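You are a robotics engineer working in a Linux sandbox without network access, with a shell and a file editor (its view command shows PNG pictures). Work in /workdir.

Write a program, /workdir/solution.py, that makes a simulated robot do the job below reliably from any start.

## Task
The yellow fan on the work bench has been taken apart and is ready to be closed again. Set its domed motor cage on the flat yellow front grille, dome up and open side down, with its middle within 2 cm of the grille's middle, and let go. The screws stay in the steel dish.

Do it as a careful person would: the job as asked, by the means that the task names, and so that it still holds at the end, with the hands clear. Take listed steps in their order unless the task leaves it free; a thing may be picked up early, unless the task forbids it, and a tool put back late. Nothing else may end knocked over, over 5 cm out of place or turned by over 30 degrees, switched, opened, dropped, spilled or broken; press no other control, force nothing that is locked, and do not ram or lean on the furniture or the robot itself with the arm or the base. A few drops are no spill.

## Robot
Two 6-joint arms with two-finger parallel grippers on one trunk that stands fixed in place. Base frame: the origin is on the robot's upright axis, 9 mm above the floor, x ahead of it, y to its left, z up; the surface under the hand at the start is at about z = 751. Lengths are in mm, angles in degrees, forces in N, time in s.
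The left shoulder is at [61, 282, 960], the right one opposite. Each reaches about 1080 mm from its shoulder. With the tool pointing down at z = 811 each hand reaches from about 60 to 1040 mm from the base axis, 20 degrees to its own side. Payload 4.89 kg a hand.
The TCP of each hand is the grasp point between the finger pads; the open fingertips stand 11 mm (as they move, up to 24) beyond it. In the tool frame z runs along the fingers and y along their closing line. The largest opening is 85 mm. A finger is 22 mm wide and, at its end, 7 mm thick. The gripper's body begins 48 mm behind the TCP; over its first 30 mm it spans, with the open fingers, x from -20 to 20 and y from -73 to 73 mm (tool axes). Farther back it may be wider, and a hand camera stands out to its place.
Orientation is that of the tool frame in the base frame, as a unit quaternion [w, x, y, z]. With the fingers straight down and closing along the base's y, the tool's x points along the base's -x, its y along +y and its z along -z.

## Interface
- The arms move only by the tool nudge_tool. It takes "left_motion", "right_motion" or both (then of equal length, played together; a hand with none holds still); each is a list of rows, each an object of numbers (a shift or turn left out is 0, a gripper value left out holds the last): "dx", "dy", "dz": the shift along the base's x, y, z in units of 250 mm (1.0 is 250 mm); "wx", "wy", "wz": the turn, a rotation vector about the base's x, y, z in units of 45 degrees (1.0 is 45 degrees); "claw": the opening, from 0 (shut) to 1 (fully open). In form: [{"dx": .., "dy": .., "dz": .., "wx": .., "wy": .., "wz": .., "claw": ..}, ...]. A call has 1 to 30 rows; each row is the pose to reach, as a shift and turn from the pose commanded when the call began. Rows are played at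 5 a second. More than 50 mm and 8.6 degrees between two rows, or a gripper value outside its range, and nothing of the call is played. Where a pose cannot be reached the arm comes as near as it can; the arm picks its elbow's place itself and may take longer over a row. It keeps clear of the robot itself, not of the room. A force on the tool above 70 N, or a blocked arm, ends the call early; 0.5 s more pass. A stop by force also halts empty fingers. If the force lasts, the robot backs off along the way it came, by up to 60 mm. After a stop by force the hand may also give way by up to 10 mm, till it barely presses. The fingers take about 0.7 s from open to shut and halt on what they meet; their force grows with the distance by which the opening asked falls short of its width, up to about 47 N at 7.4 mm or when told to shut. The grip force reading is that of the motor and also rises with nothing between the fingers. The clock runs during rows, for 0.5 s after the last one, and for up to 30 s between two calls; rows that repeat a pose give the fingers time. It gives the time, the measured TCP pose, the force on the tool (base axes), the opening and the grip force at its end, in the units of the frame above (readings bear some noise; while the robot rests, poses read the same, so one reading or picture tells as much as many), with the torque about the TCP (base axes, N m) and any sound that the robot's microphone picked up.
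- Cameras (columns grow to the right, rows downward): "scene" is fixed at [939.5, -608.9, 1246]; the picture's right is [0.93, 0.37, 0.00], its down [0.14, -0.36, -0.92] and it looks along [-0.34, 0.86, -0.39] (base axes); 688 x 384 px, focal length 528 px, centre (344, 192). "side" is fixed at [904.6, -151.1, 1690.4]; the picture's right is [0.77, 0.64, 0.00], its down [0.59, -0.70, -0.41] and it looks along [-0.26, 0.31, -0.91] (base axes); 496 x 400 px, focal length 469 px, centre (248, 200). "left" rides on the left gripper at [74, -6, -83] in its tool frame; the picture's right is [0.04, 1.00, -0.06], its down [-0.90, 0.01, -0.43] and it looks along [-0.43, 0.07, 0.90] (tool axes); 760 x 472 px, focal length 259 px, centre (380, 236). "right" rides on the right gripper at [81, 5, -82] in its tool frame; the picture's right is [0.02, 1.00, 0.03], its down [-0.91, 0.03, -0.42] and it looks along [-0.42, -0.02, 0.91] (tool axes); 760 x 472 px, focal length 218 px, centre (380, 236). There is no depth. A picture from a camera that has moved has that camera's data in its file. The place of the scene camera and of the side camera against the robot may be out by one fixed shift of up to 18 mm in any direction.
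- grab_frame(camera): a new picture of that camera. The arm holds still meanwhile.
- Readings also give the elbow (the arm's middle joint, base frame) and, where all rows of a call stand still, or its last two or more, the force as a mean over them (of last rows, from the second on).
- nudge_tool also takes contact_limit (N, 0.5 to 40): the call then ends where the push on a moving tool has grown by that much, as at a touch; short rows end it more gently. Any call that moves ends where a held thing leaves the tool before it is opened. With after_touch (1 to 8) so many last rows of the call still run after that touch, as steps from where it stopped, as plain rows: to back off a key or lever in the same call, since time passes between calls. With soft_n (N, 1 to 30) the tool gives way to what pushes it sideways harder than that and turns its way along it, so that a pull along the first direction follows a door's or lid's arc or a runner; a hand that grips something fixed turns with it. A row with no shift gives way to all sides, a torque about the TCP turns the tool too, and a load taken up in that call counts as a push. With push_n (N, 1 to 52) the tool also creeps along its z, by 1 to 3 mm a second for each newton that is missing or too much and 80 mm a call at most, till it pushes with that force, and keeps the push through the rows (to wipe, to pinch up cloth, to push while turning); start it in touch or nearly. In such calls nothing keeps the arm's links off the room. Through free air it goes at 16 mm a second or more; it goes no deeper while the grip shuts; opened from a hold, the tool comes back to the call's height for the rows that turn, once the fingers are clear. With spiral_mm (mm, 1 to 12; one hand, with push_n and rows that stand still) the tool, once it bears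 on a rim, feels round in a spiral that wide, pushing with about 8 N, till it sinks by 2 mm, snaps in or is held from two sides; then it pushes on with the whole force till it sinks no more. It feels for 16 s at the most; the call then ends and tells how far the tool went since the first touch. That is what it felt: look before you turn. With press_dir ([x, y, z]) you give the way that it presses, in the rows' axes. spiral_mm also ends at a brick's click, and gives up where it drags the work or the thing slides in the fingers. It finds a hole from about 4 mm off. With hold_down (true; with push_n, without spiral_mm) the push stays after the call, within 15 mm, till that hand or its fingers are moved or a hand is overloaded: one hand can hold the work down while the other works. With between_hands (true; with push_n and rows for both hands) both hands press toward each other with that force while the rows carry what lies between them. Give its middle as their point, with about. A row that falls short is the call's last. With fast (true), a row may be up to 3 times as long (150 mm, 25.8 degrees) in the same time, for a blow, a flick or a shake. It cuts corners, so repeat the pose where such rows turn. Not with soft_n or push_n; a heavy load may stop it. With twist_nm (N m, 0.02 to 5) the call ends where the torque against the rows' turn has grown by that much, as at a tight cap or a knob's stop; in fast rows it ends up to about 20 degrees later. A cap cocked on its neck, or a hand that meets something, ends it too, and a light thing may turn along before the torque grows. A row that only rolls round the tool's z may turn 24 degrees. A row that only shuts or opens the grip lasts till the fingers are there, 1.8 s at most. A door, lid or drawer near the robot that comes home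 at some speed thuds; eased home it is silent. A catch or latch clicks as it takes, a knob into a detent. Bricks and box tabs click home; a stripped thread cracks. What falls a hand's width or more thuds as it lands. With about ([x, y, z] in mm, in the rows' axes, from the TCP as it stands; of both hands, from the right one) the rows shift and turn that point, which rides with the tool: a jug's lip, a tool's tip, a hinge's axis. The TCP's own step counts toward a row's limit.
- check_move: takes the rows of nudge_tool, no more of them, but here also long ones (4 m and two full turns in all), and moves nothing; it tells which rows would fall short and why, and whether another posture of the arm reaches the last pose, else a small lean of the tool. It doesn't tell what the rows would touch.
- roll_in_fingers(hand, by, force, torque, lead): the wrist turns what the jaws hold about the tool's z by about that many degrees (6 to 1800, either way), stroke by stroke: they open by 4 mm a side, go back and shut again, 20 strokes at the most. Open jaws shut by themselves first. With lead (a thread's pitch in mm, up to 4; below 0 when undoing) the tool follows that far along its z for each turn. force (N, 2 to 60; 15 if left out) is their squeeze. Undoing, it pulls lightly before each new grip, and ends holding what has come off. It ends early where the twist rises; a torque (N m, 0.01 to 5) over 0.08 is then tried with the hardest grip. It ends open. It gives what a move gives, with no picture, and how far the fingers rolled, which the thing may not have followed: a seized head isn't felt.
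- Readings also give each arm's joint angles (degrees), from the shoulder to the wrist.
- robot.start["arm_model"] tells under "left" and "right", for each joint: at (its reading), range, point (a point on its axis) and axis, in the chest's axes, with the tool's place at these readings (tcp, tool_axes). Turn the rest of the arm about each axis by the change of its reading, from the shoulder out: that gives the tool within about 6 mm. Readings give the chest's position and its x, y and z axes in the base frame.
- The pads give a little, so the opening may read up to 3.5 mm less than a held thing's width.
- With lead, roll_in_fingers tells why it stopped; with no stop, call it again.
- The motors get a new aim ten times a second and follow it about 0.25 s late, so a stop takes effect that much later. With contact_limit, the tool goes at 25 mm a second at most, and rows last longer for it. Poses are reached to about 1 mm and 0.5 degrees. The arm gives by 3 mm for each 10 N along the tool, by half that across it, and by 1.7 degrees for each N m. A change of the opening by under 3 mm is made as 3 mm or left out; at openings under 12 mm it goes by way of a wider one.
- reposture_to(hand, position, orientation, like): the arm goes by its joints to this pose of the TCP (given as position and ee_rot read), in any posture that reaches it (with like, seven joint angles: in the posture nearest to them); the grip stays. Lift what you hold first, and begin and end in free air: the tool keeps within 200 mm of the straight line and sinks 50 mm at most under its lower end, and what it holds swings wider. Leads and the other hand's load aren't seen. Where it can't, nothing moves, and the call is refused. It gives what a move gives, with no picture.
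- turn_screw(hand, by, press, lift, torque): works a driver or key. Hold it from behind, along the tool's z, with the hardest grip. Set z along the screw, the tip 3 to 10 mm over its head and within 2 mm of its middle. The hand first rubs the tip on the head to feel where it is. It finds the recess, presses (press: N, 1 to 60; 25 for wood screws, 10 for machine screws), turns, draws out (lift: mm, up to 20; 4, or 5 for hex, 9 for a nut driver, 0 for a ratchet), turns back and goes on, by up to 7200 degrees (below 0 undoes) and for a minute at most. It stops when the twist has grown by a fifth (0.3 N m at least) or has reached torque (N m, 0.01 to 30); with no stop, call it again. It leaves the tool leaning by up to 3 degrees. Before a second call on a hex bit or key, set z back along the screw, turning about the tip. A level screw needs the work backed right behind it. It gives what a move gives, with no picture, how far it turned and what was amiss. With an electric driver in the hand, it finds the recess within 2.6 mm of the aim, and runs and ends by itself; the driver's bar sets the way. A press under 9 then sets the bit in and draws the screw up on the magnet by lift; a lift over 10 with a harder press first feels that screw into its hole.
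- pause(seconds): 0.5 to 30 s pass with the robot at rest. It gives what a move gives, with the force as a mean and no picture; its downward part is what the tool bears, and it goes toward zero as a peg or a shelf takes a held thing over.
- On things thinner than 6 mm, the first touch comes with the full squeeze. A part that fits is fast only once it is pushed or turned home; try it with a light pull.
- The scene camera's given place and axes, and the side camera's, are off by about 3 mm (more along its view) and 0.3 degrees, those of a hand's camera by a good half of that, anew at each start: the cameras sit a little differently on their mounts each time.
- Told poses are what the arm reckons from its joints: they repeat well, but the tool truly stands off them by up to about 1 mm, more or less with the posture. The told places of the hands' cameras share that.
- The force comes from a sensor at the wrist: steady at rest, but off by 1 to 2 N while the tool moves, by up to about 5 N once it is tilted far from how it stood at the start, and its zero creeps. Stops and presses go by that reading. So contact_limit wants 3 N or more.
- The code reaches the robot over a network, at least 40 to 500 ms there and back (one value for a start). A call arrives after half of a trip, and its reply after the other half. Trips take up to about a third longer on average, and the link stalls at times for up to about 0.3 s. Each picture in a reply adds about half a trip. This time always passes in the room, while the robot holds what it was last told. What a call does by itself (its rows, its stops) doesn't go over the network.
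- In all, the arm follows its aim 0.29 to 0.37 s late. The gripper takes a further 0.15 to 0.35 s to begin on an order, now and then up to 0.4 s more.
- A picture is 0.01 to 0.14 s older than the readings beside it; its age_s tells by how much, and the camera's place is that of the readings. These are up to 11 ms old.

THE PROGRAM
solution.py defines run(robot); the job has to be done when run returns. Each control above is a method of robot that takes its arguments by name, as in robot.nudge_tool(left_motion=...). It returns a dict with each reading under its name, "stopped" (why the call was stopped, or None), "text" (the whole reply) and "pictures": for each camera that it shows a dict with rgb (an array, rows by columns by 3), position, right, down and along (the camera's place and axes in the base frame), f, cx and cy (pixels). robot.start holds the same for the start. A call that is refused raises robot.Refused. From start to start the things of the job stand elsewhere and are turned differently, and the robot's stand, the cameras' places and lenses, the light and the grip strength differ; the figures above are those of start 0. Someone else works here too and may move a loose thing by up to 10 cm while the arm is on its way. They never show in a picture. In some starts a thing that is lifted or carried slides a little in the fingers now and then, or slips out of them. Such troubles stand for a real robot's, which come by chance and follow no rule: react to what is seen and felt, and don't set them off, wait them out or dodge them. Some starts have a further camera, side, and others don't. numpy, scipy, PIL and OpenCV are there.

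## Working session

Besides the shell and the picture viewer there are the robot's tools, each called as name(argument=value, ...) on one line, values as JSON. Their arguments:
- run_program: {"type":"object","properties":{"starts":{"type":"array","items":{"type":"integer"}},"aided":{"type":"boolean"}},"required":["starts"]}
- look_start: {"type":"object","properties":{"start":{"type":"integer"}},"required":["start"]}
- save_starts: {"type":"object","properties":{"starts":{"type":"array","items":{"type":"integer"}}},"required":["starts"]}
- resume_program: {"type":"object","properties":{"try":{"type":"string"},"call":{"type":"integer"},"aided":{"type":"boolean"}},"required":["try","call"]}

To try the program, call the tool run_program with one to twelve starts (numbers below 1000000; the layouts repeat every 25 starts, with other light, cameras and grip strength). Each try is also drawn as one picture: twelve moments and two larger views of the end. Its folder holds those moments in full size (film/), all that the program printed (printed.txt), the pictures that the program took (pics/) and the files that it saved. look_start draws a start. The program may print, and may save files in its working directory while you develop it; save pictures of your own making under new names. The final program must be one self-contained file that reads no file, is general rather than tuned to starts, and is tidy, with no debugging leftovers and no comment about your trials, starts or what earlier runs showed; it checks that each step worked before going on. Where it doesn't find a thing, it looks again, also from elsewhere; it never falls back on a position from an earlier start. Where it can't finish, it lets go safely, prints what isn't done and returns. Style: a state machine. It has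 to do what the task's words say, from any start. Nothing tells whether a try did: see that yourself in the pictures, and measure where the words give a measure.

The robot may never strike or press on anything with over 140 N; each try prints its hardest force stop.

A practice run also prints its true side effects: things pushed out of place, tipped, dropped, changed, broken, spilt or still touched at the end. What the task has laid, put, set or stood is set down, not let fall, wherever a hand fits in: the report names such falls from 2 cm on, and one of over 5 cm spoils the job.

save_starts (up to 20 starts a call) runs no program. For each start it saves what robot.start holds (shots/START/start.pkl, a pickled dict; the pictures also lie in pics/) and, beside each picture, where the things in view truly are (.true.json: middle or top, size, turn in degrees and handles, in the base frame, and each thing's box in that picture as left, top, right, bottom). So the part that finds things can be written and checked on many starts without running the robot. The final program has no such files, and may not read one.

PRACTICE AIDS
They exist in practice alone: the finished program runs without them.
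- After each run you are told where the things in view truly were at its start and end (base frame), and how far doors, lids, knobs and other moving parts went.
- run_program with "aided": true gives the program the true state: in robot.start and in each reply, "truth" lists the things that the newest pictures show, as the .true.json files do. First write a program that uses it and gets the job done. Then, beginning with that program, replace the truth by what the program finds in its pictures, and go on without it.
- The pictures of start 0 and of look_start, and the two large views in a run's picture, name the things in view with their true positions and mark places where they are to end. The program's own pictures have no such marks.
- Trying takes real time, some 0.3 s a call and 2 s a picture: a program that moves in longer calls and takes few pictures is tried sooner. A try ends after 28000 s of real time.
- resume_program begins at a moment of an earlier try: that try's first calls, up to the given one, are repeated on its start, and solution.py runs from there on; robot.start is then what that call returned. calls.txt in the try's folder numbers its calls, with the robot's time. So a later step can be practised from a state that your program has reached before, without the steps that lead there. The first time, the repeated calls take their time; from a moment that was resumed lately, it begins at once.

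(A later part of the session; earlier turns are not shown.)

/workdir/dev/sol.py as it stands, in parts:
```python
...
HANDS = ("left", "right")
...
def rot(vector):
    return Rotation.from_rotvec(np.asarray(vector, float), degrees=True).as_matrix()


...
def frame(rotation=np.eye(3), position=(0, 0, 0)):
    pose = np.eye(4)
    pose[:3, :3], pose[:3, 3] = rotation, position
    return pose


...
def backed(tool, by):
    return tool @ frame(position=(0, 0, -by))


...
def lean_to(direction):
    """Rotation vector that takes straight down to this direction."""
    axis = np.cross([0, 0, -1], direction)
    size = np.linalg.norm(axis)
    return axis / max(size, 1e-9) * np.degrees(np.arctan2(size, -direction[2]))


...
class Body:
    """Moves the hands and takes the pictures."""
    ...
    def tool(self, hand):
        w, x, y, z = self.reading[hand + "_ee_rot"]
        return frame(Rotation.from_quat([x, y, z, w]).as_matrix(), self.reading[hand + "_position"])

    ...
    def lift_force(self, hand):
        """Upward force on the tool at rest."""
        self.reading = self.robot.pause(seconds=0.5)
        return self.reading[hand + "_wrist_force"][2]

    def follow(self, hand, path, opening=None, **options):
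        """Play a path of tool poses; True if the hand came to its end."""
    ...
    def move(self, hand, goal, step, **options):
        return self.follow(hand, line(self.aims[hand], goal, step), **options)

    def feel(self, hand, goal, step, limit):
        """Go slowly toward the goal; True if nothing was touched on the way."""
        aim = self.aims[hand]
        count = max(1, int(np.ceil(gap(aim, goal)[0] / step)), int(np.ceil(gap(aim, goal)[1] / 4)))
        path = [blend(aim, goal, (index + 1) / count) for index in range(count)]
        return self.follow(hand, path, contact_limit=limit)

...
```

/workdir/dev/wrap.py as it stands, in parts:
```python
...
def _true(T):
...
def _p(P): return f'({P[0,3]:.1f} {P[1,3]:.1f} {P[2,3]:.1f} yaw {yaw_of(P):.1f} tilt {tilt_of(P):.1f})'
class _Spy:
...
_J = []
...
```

View /workdir/dev/a.png

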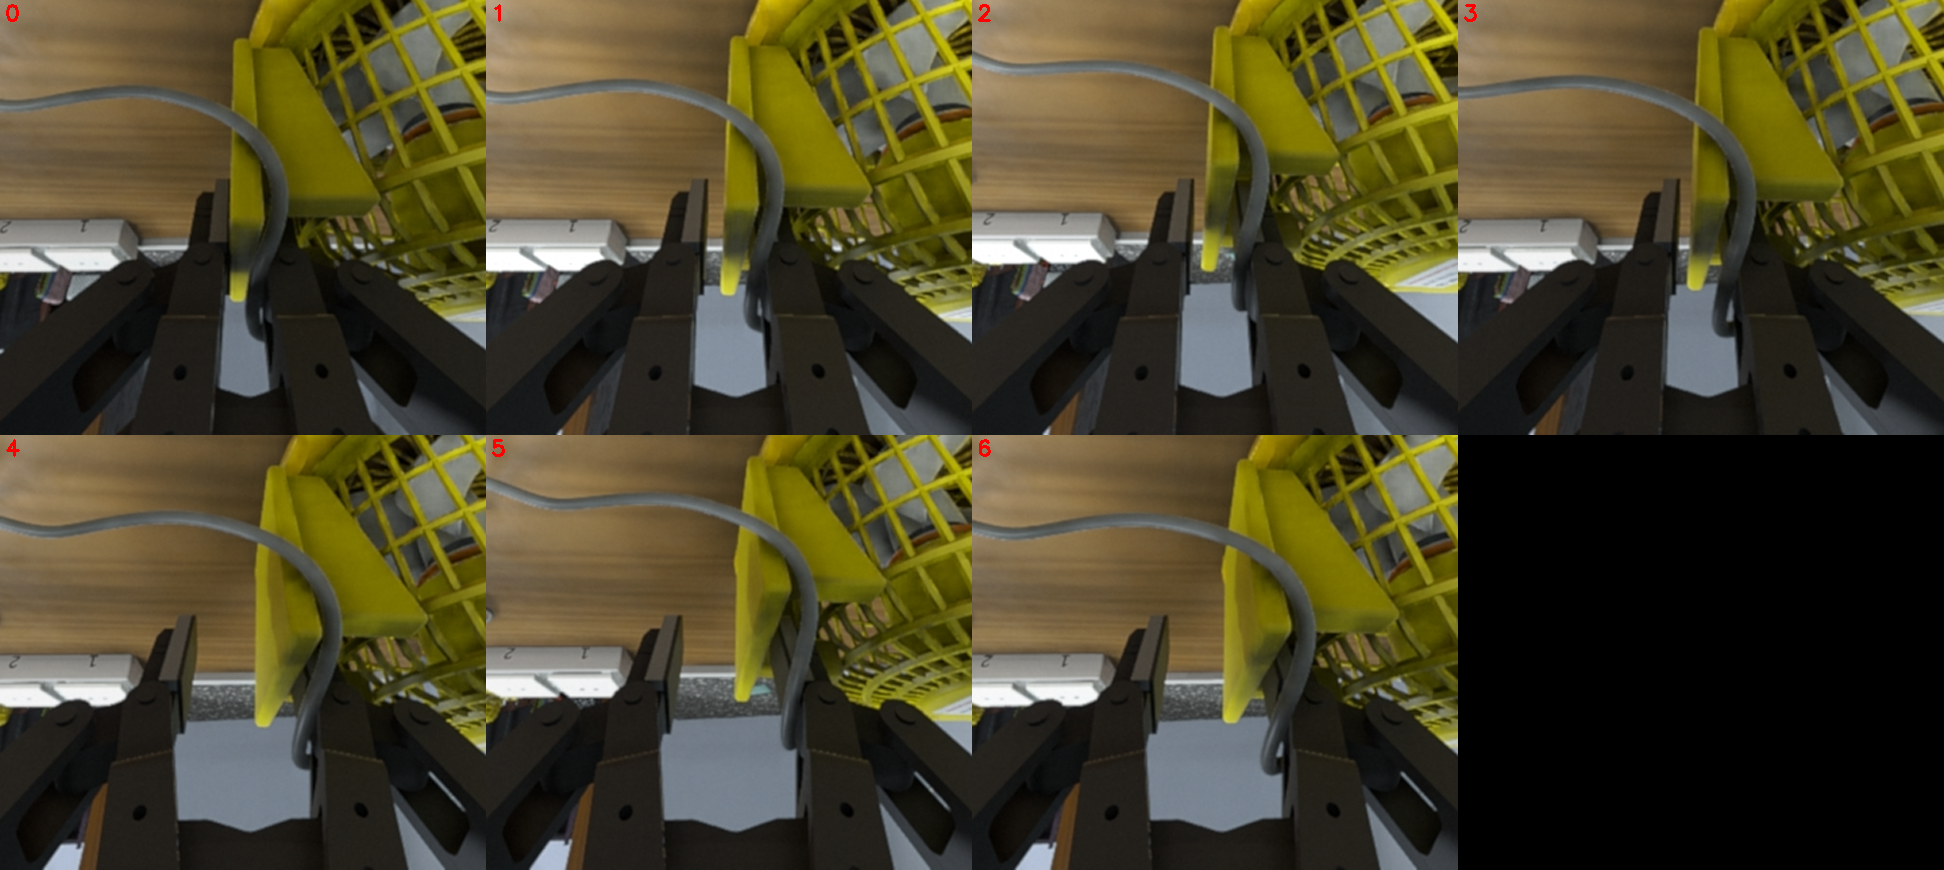

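```bash
cd /workdir && cat > dev/exp_tail.py <<'E'
def run(robot):
    r=_Spy(robot)
    class J: plan=None
    _J[:]=[J]
    b=Body.__new__(Body); b.robot=r; b.reading=robot.start; b.aims={h:b.tool(h) for h in HANDS}
    h='right'
    def show(cam='right'):
        r.T={}; r.grab_frame(camera=cam); T=_true(r.T); print({k:_p(v) for k,v in T.items() if v is not None})
    show()
    C=_true(r.T)['cage']; home=b.aims[h]
    for w,dx in ((21,0),(27,0),(27,-3)):
        loose=frame(position=dx*C[:3,0])@home
        b.follow(h,[b.aims[h],loose,loose],w); f0=b.lift_force(h); show()
        ok=b.feel(h,backed(loose,80),4,3); print(ok,f0-b.lift_force(h)); show()
        if ok: break
        b.move(h,loose,5); show()
E
cat dev/sol.py dev/wrap.py dev/exp_tail.py > solution.py
```

```text
(no output)
```

resume_program(try="007_start6", call=45, aided=true)

```text
start 6: the program ran to its end; ended at 105 s after 25 calls; force stops 0; side effects: fan back is still touched; picture: runs/009_start6/film.png
truly, at the start (base frame, mm): desk fan motor cage middle [664.0, -97.0, 826.0], turned 146.0 degrees; desk fan middle [942.0, 68.0, 772.0], turned -139.0 degrees; desk fan switch middle [656.0, -119.0, 888.0], slid to 0.0 (shut 0.0, open 12.0); desk fan impeller middle [659.0, -104.0, 780.0], turned to 3.5 degrees (shut 0.0, open 360.0); desk fan cord middle [734.0, -206.0, 778.0]; sponge middle [492.0, -297.0, 772.0]; desk fan plug middle [732.0, -272.0, 763.0], turned 51.0 degrees; torch middle [660.0, -466.0, 778.0], turned -27.0 degrees; spares drawer middle [624.0, -78.0, 639.0], slid to 0.0 (shut 0.0, open 320.0)
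truly, at the end (base frame, mm): desk fan motor cage middle [942.0, 66.0, 842.0], turned -48.0 degrees; desk fan middle [950.0, 73.0, 772.0], turned -138.0 degrees; desk fan switch middle [954.0, 84.0, 905.0], slid to 0.0 (shut 0.0, open 12.0); desk fan impeller middle [950.0, 73.0, 796.0], turned to 14.2 degrees (shut 0.0, open 360.0); desk fan cord middle [734.0, -166.0, 797.0]; tester screwdriver middle [1111.0, 94.0, 764.0], turned -77.0 degrees; desk fan plug middle [732.0, -272.0, 763.0], turned 51.0 degrees; paint brush middle [1144.0, 238.0, 764.0], turned -69.0 degrees; screw dish middle [1235.0, -8.0, 768.0], turned -139.0 degrees; tool drawer middle [1067.0, 312.0, 639.0], slid to 0.0 (shut 0.0, open 320.0)
truly, parts that move: desk fan switch slides from 0 (shut) to 12 (open) mm: 0 at the start, 0 to 0 on the way, 0 at the end; desk fan impeller turns from 0 (shut) to 360 (open) degrees: 3.5 at the start, 3.5 to 14.6 on the way, 14.2 at the end; spares drawer slides from 0 (shut) to 320 (open) mm: 0 at the start, 0 to 0 on the way, 0 at the end; tool drawer slides from 0 (shut) to 320 (open) mm: 0 at the start, 0 to 0 on the way, 0 at the end
39.0 tilt 0.0)'}
      #2 nudge t=79.1 right n=3 p=[853.5, 8.9, 879.6] F=[0.9, -1.3, 0.0] T=[0.11, 0.1, -0.06] w=21.1 roll=73.9  
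{'cage': '(947.6 71.4 773.0 yaw -139.0 tilt 2.1)', 'grille': '(947.0 71.0 756.0 yaw -139.0 tilt 0.0)'}
      #5 nudge t=82.6 right n=21 p=[848.6, 13.8, 890.2] F=[0.7, -1.9, 0.0] T=[0.13, 0.1, -0.04] w=21.1 roll=74.4 stopped in row 6 (right hand): the force on the tool changed by as much as was asked; the commanded pose now lies on the row's line, as far along as the tool got 
False 0.1
{'cage': '(946.6 72.4 773.0 yaw -139.0 tilt 2.1)', 'grille': '(946.0 72.0 756.0 yaw -139.0 tilt 0.0)'}
      #8 nudge t=85.9 right n=4 p=[854.3, 8.6, 880.9] F=[1.1, -0.9, 0.1] T=[0.09, 0.1, -0.03] w=21.1 roll=73.8  
{'cage': '(947.6 73.6 773.0 yaw -139.0 tilt 2.4)', 'grille': '(947.0 72.0 756.0 yaw -139.0 tilt 0.0)'}
      #10 nudge t=87.9 right n=3 p=[853.9, 8.7, 880.9] F=[0.0, -2.4, 0.9] T=[0.17, 0.09, -0.02] w=27.1 roll=73.9  
{'cage': '(949.6 74.4 773.0 yaw -139.0 tilt 2.1)', 'grille': '(949.0 74.0 756.0 yaw -139.0 tilt 0.0)'}
      #13 nudge t=91.3 right n=21 p=[851.1, 12.0, 888.6] F=[0.4, -1.5, -1.2] T=[0.07, 0.07, -0.03] w=27.1 roll=74.2 stopped in row 5 (right hand): the force on the tool changed by as much as was asked; the commanded pose now lies on the row's line, as far along as the tool got 
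False 1.8
{'cage': '(948.6 75.4 773.0 yaw -140.0 tilt 2.1)', 'grille': '(948.0 75.0 756.0 yaw -140.0 tilt 0.0)'}
      #16 nudge t=94.4 right n=3 p=[853.8, 8.8, 880.8] F=[1.3, -0.9, -0.1] T=[0.11, 0.1, -0.02] w=27.1 roll=73.9  
{'cage': '(948.4 75.6 773.0 yaw -140.0 tilt 2.1)', 'grille': '(949.0 75.0 756.0 yaw -140.0 tilt 0.0)'}
      #18 nudge t=96.2 right n=3 p=[855.7, 11.3, 881.0] F=[-0.3, -2.1, 0.0] T=[0.07, 0.02, -0.03] w=27.1 roll=74.0  
{'cage': '(951.6 77.4 773.0 yaw -140.0 tilt 2.1)', 'grille': '(951.0 76.0 756.0 yaw -140.0 tilt 0.0)'}
      #21 nudge t=100.0 right n=21 p=[850.7, 17.0, 894.5] F=[0.5, -2.3, -0.4] T=[0.12, 0.07, -0.04] w=27.1 roll=74.6 stopped in row 7 (right hand): the force on the tool changed by as much as was asked; the commanded pose now lies on the row's line, as far along as the tool got 
False 0.2
{'cage': '(947.2 75.8 775.0 yaw -140.0 tilt 0.8)', 'grille': '(947.0 75.0 756.0 yaw -140.0 tilt 0.0)'}
      #24 nudge t=104.0 right n=5 p=[855.4, 10.6, 879.6] F=[1.1, -1.1, -1.8] T=[0.15, 0.19, -0.03] w=27.1 roll=73.4  
{'cage': '(950.4 74.6 773.0 yaw -138.0 tilt 2.1)', 'grille': '(950.0 73.0 756.0 yaw -138.0 tilt 0.0)'}
```

```bash
cd /workdir && cat > dev/exp_tail.py <<'E'
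def run(robot):
    r=_Spy(robot)
    class J: plan=None
    _J[:]=[J]
    b=Body.__new__(Body); b.robot=r; b.reading=robot.start; b.aims={h:b.tool(h) for h in HANDS}
    h='right'
    def show(cam='right'):
        r.T={}; r.grab_frame(camera=cam); T=_true(r.T); print({k:_p(v) for k,v in T.items() if v is not None})
    show()
    C=_true(r.T)['cage']; home=b.aims[h]
    loose=frame(position=2.5*C[:3,0])@home
    b.follow(h,[b.aims[h],loose,loose],15); f0=b.lift_force(h)
    b.move(h,backed(loose,32),8); print('load',f0-b.lift_force(h)); show()
    up=b.aims[h]
    for name,v in (('roll',[0,0,25]),('roll',[0,0,-25]),('pitch',[0,20,0]),('pitch',[0,-25,0])):
        b.move(h,up@frame(rot(v)),8); print(name,v,'load',f0-b.lift_force(h)); show()
        b.move(h,up,8)
    b.follow(h,[b.aims[h]]*2,50); print('open load',f0-b.lift_force(h)); show()
E
cat dev/sol.py dev/wrap.py dev/exp_tail.py > solution.py
```

```text
(no output)
```

resume_program(try="007_start6", call=45, aided=true)

```text
start 6: the program ran to its end; ended at 115 s after 25 calls; force stops 0; side effects: fan back is still touched; fan cord is still touched; picture: runs/010_start6/film.png
truly, at the start (base frame, mm): desk fan motor cage middle [664.0, -97.0, 826.0], turned 146.0 degrees; desk fan middle [942.0, 68.0, 772.0], turned -139.0 degrees; desk fan switch middle [656.0, -119.0, 888.0], slid to 0.0 (shut 0.0, open 12.0); desk fan impeller middle [659.0, -104.0, 780.0], turned to 3.5 degrees (shut 0.0, open 360.0); desk fan cord middle [734.0, -206.0, 778.0]; sponge middle [492.0, -297.0, 772.0]; desk fan plug middle [732.0, -272.0, 763.0], turned 51.0 degrees; torch middle [660.0, -466.0, 778.0], turned -27.0 degrees; spares drawer middle [624.0, -78.0, 639.0], slid to 0.0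 (shut 0.0, open 320.0)
truly, at the end (base frame, mm): desk fan motor cage middle [921.0, 95.0, 844.0], turned -35.0 degrees; desk fan middle [928.0, 103.0, 772.0], turned -122.0 degrees; desk fan switch middle [929.0, 120.0, 905.0], slid to 0.0 (shut 0.0, open 12.0); desk fan impeller middle [926.0, 100.0, 797.0], turned to 37.2 degrees (shut 0.0, open 360.0); desk fan cord middle [737.0, -151.0, 802.0]; tester screwdriver middle [1111.0, 94.0, 764.0], turned -77.0 degrees; desk fan plug middle [732.0, -272.0, 763.0], turned 51.0 degrees; paint brush middle [1144.0, 238.0, 764.0], turned -69.0 degrees; screw dish middle [1235.0, -8.0, 768.0], turned -139.0 degrees
truly, parts that move: desk fan switch slides from 0 (shut) to 12 (open) mm: 0 at the start, 0 to 0 on the way, 0 at the end; desk fan impeller turns from 0 (shut) to 360 (open) degrees: 3.5 at the start, 3.5 to 39.2 on the way, 37.2 at the end; spares drawer slides from 0 (shut) to 320 (open) mm: 0 at the start, 0 to 0 on the way, 0 at the end; tool drawer slides from 0 (shut) to 320 (open) mm: 0 at the start, 0 to 0 on the way, 0 at the end
{'cage': '(942.0 68.4 774.0 yaw -138.0 tilt 1.1)', 'grille': '(943.0 68.0 756.0 yaw -139.0 tilt 0.0)'}
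      #2 nudge t=79.1 right n=3 p=[851.5, 8.0, 879.8] F=[1.4, -1.0, -0.5] T=[0.12, 0.09, -0.04] w=15.1 roll=73.9  
      #4 nudge t=82.4 right n=6 p=[841.1, 19.0, 906.9] F=[0.9, -1.5, -3.5] T=[0.12, 0.09, -0.01] w=15.1 roll=75.0  
load 2.7
{'cage': '(935.2 64.7 778.0 yaw -142.0 tilt 4.0)', 'grille': '(939.0 67.0 756.0 yaw -140.0 tilt 0.0)'}
      #7 nudge t=87.1 right n=8 p=[840.7, 18.5, 906.4] F=[1.3, -0.5, -4.4] T=[0.01, 0.48, -0.08] w=13.9 roll=100.1  
roll [0, 0, 25] load 3.8000000000000003
{'cage': '(948.0 13.5 782.2 yaw -167.0 tilt 7.5)', 'grille': '(937.0 66.0 756.0 yaw -140.0 tilt 0.0)'}
      #10 nudge t=91.2 right n=8 p=[840.7, 19.2, 907.1] F=[0.9, -1.8, -1.8] T=[0.14, 0.15, -0.11] w=13.7 roll=75.2  
      #11 nudge t=94.3 right n=8 p=[840.8, 19.5, 909.7] F=[1.2, -2.5, 3.4] T=[0.45, -0.4, -0.34] w=16.1 roll=50.4  
roll [0, 0, -25] load -3.9
{'cage': '(913.8 88.1 774.0 yaw -127.0 tilt 2.9)', 'grille': '(917.0 92.0 756.0 yaw -123.0 tilt 0.0)'}
      #14 nudge t=98.4 right n=8 p=[840.2, 19.5, 907.4] F=[1.9, -1.3, -1.7] T=[0.18, 0.19, -0.02] w=16.1 roll=74.9  
      #15 nudge t=100.5 right n=6 p=[840.5, 19.2, 907.2] F=[0.5, 0.2, 0.0] T=[0.04, 0.07, -0.01] w=16.1 roll=71.5  
pitch [0, 20, 0] load -0.2
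{'cage': '(916.0 88.2 773.0 yaw -126.0 tilt 2.3)', 'grille': '(918.0 93.0 756.0 yaw -123.0 tilt 0.0)'}
      #18 nudge t=104.4 right n=7 p=[840.3, 18.4, 907.6] F=[2.2, -0.4, -1.2] T=[0.05, 0.17, -0.08] w=16.1 roll=74.7  
      #19 nudge t=106.8 right n=8 p=[840.4, 18.5, 907.1] F=[2.8, -1.6, -2.7] T=[0.06, 0.33, -0.17] w=16.1 roll=76.3  
pitch [0, -25, 0] load 2.5
{'cage': '(913.6 86.1 774.0 yaw -127.0 tilt 3.1)', 'grille': '(918.0 91.0 756.0 yaw -123.0 tilt 0.0)'}
      #22 nudge t=111.0 right n=8 p=[840.7, 19.1, 907.3] F=[1.0, -1.3, -0.7] T=[0.13, 0.1, -0.04] w=16.1 roll=75.3  
      #23 nudge t=112.9 right n=2 p=[840.6, 19.0, 906.8] F=[1.5, -1.6, -2.1] T=[0.1, 0.19, -0.04] w=49.9 roll=75.3  
open load 1.8000000000000003
{'cage': '(926.0 99.2 774.0 yaw -125.0 tilt 2.3)', 'grille': '(928.0 103.0 756.0 yaw -122.0 tilt 0.0)'}
```

```bash
cd /workdir && cat > dev/exp_tail.py <<'E'
def run(robot):
    r=_Spy(robot)
    class J: plan=None
    _J[:]=[J]
    b=Body.__new__(Body); b.robot=r; b.reading=robot.start; b.aims={h:b.tool(h) for h in HANDS}
    h='right'
    def show(cam='right'):
        r.T={}; r.grab_frame(camera=cam); T=_true(r.T); print({k:_p(v) for k,v in T.items() if v is not None})
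    show()
    C=_true(r.T)['cage']; home=b.aims[h]
    loose=frame(position=2.5*C[:3,0])@home
    b.follow(h,[b.aims[h],loose,loose],15); f0=b.lift_force(h)
    for a in (30,45,-25):
        p=backed(loose,12)@frame(rot([0,a,0])); print('lean',a,lean_to((np.linalg.inv(C)@p)[:3,2]).round())
        b.move(h,p,8); f0=b.lift_force(h); show()
        for d in (20,40):
            b.move(h,backed(p,d),8); l=f0-b.lift_force(h); print(d,'load',l); show()
            if l>2: break
        else:
            b.move(h,backed(p,80),8); print('free?',f0-b.lift_force(h)); show(); return
        b.move(h,p,8)
E
cat dev/sol.py dev/wrap.py dev/exp_tail.py > solution.py
```

```text
(no output)
```

resume_program(try="007_start6", call=45, aided=true)

```text
start 6: the program ran to its end; ended at 118 s after 32 calls; force stops 0; side effects: none; picture: runs/011_start6/film.png
truly, at the start (base frame, mm): desk fan motor cage middle [664.0, -97.0, 826.0], turned 146.0 degrees; desk fan middle [942.0, 68.0, 772.0], turned -139.0 degrees; desk fan switch middle [656.0, -119.0, 888.0], slid to 0.0 (shut 0.0, open 12.0); desk fan impeller middle [659.0, -104.0, 780.0], turned to 3.5 degrees (shut 0.0, open 360.0); desk fan cord middle [734.0, -206.0, 778.0]; sponge middle [492.0, -297.0, 772.0]; desk fan plug middle [732.0, -272.0, 763.0], turned 51.0 degrees; torch middle [660.0, -466.0, 778.0], turned -27.0 degrees; spares drawer middle [624.0, -78.0, 639.0], slid to 0.0 (shut 0.0, open 320.0)
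truly, at the end (base frame, mm): desk fan motor cage middle [933.0, 57.0, 842.0], turned -48.0 degrees; desk fan middle [942.0, 64.0, 772.0], turned -138.0 degrees; desk fan switch middle [945.0, 76.0, 905.0], slid to 0.0 (shut 0.0, open 12.0); desk fan impeller middle [941.0, 64.0, 796.0], turned to 14.3 degrees (shut 0.0, open 360.0); desk fan cord middle [731.0, -168.0, 799.0]; tester screwdriver middle [1111.0, 94.0, 764.0], turned -77.0 degrees; desk fan plug middle [732.0, -272.0, 763.0], turned 51.0 degrees; paint brush middle [1144.0, 238.0, 764.0], turned -69.0 degrees
truly, parts that move: desk fan switch slides from 0 (shut) to 12 (open) mm: 0 at the start, 0 to 0 on the way, 0 at the end; desk fan impeller turns from 0 (shut) to 360 (open) degrees: 3.5 at the start, 3.5 to 14.8 on the way, 14.3 at the end; spares drawer slides from 0 (shut) to 320 (open) mm: 0 at the start, 0 to 0 on the way, 0 at the end; tool drawer slides from 0 (shut) to 320 (open) mm: 0 at the start, 0 to 0 on the way, 0 at the end
'(943.0 68.0 756.0 yaw -139.0 tilt 0.0)'}
      #2 nudge t=79.1 right n=3 p=[851.5, 8.0, 879.8] F=[1.4, -1.0, -0.5] T=[0.12, 0.09, -0.04] w=15.1 roll=73.9  
lean 30 [ 0. -0.  0.]
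      #4 nudge t=83.0 right n=9 p=[847.3, 12.0, 890.6] F=[1.1, -0.4, 0.3] T=[0.07, 0.08, -0.01] w=15.1 roll=68.7  
{'cage': '(943.4 69.6 773.0 yaw -139.0 tilt 2.1)', 'grille': '(944.0 69.0 756.0 yaw -139.0 tilt 0.0)'}
      #7 nudge t=86.3 right n=4 p=[846.6, 11.4, 908.9] F=[1.0, -0.5, -2.5] T=[0.08, 0.18, -0.02] w=15.6 roll=68.6  
20 load 2.8
{'cage': '(934.8 61.8 776.0 yaw -139.0 tilt 0.8)', 'grille': '(937.0 64.0 756.0 yaw -139.0 tilt 0.0)'}
      #10 nudge t=89.7 right n=4 p=[847.4, 11.8, 890.6] F=[0.1, -0.4, 0.7] T=[0.04, 0.01, 0.0] w=15.1 roll=68.6  
lean 45 [-15.   0.   0.]
      #11 nudge t=91.5 right n=5 p=[846.2, 10.7, 890.2] F=[1.5, 0.6, 1.1] T=[-0.13, -0.04, 0.01] w=15.6 roll=64.9  
{'cage': '(936.4 67.6 773.0 yaw -140.0 tilt 2.1)', 'grille': '(937.0 67.0 756.0 yaw -140.0 tilt 0.0)'}
      #14 nudge t=94.4 right n=4 p=[845.4, 10.0, 893.9] F=[1.2, 1.6, -0.2] T=[-0.14, 0.11, 0.05] w=15.1 roll=64.6  
20 load 1.0
{'cage': '(935.4 66.6 773.0 yaw -140.0 tilt 2.1)', 'grille': '(936.0 67.0 756.0 yaw -140.0 tilt 0.0)'}
      #17 nudge t=97.5 right n=7 p=[845.1, 7.3, 899.8] F=[0.4, -0.7, -2.8] T=[0.13, 0.1, 0.0] w=15.6 roll=64.2  
40 load 3.9
{'cage': '(933.2 64.8 773.0 yaw -140.0 tilt 2.4)', 'grille': '(934.0 65.0 756.0 yaw -139.0 tilt 0.0)'}
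      #20 nudge t=100.5 right n=2 p=[845.6, 9.1, 896.4] F=[-0.3, -0.3, 2.3] T=[0.14, 0.0, -0.02] w=15.1 roll=64.1  
lean -25 [55. -1.  0.]
      #21 nudge t=105.6 right n=21 p=[847.9, 12.8, 890.4] F=[0.9, -1.0, 0.3] T=[0.07, 0.01, -0.06] w=15.1 roll=74.7  
{'cage': '(942.4 64.6 773.0 yaw -138.0 tilt 2.1)', 'grille': '(942.0 64.0 756.0 yaw -138.0 tilt 0.0)'}
      #24 nudge t=108.9 right n=4 p=[837.2, 24.2, 901.7] F=[2.3, -1.8, -1.3] T=[0.03, 0.0, -0.12] w=15.1 roll=76.4  
20 load 1.5
{'cage': '(942.6 64.4 773.0 yaw -138.0 tilt 2.1)', 'grille': '(942.0 64.0 756.0 yaw -138.0 tilt 0.0)'}
      #27 nudge t=112.2 right n=4 p=[826.0, 36.5, 913.1] F=[2.4, -1.9, -0.6] T=[0.1, 0.05, -0.1] w=15.1 roll=78.2  
40 load 0.8
{'cage': '(941.6 64.4 773.0 yaw -138.0 tilt 2.1)', 'grille': '(942.0 64.0 756.0 yaw -138.0 tilt 0.0)'}
      #30 nudge t=116.3 right n=8 p=[804.4, 60.2, 935.9] F=[2.4, -2.2, -1.6] T=[0.03, -0.01, -0.09] w=15.1 roll=81.8  
free? 2.1
{'cage': '(941.6 64.4 773.0 yaw -138.0 tilt 2.1)', 'grille': '(942.0 64.0 756.0 yaw -138.0 tilt 0.0)'}
```

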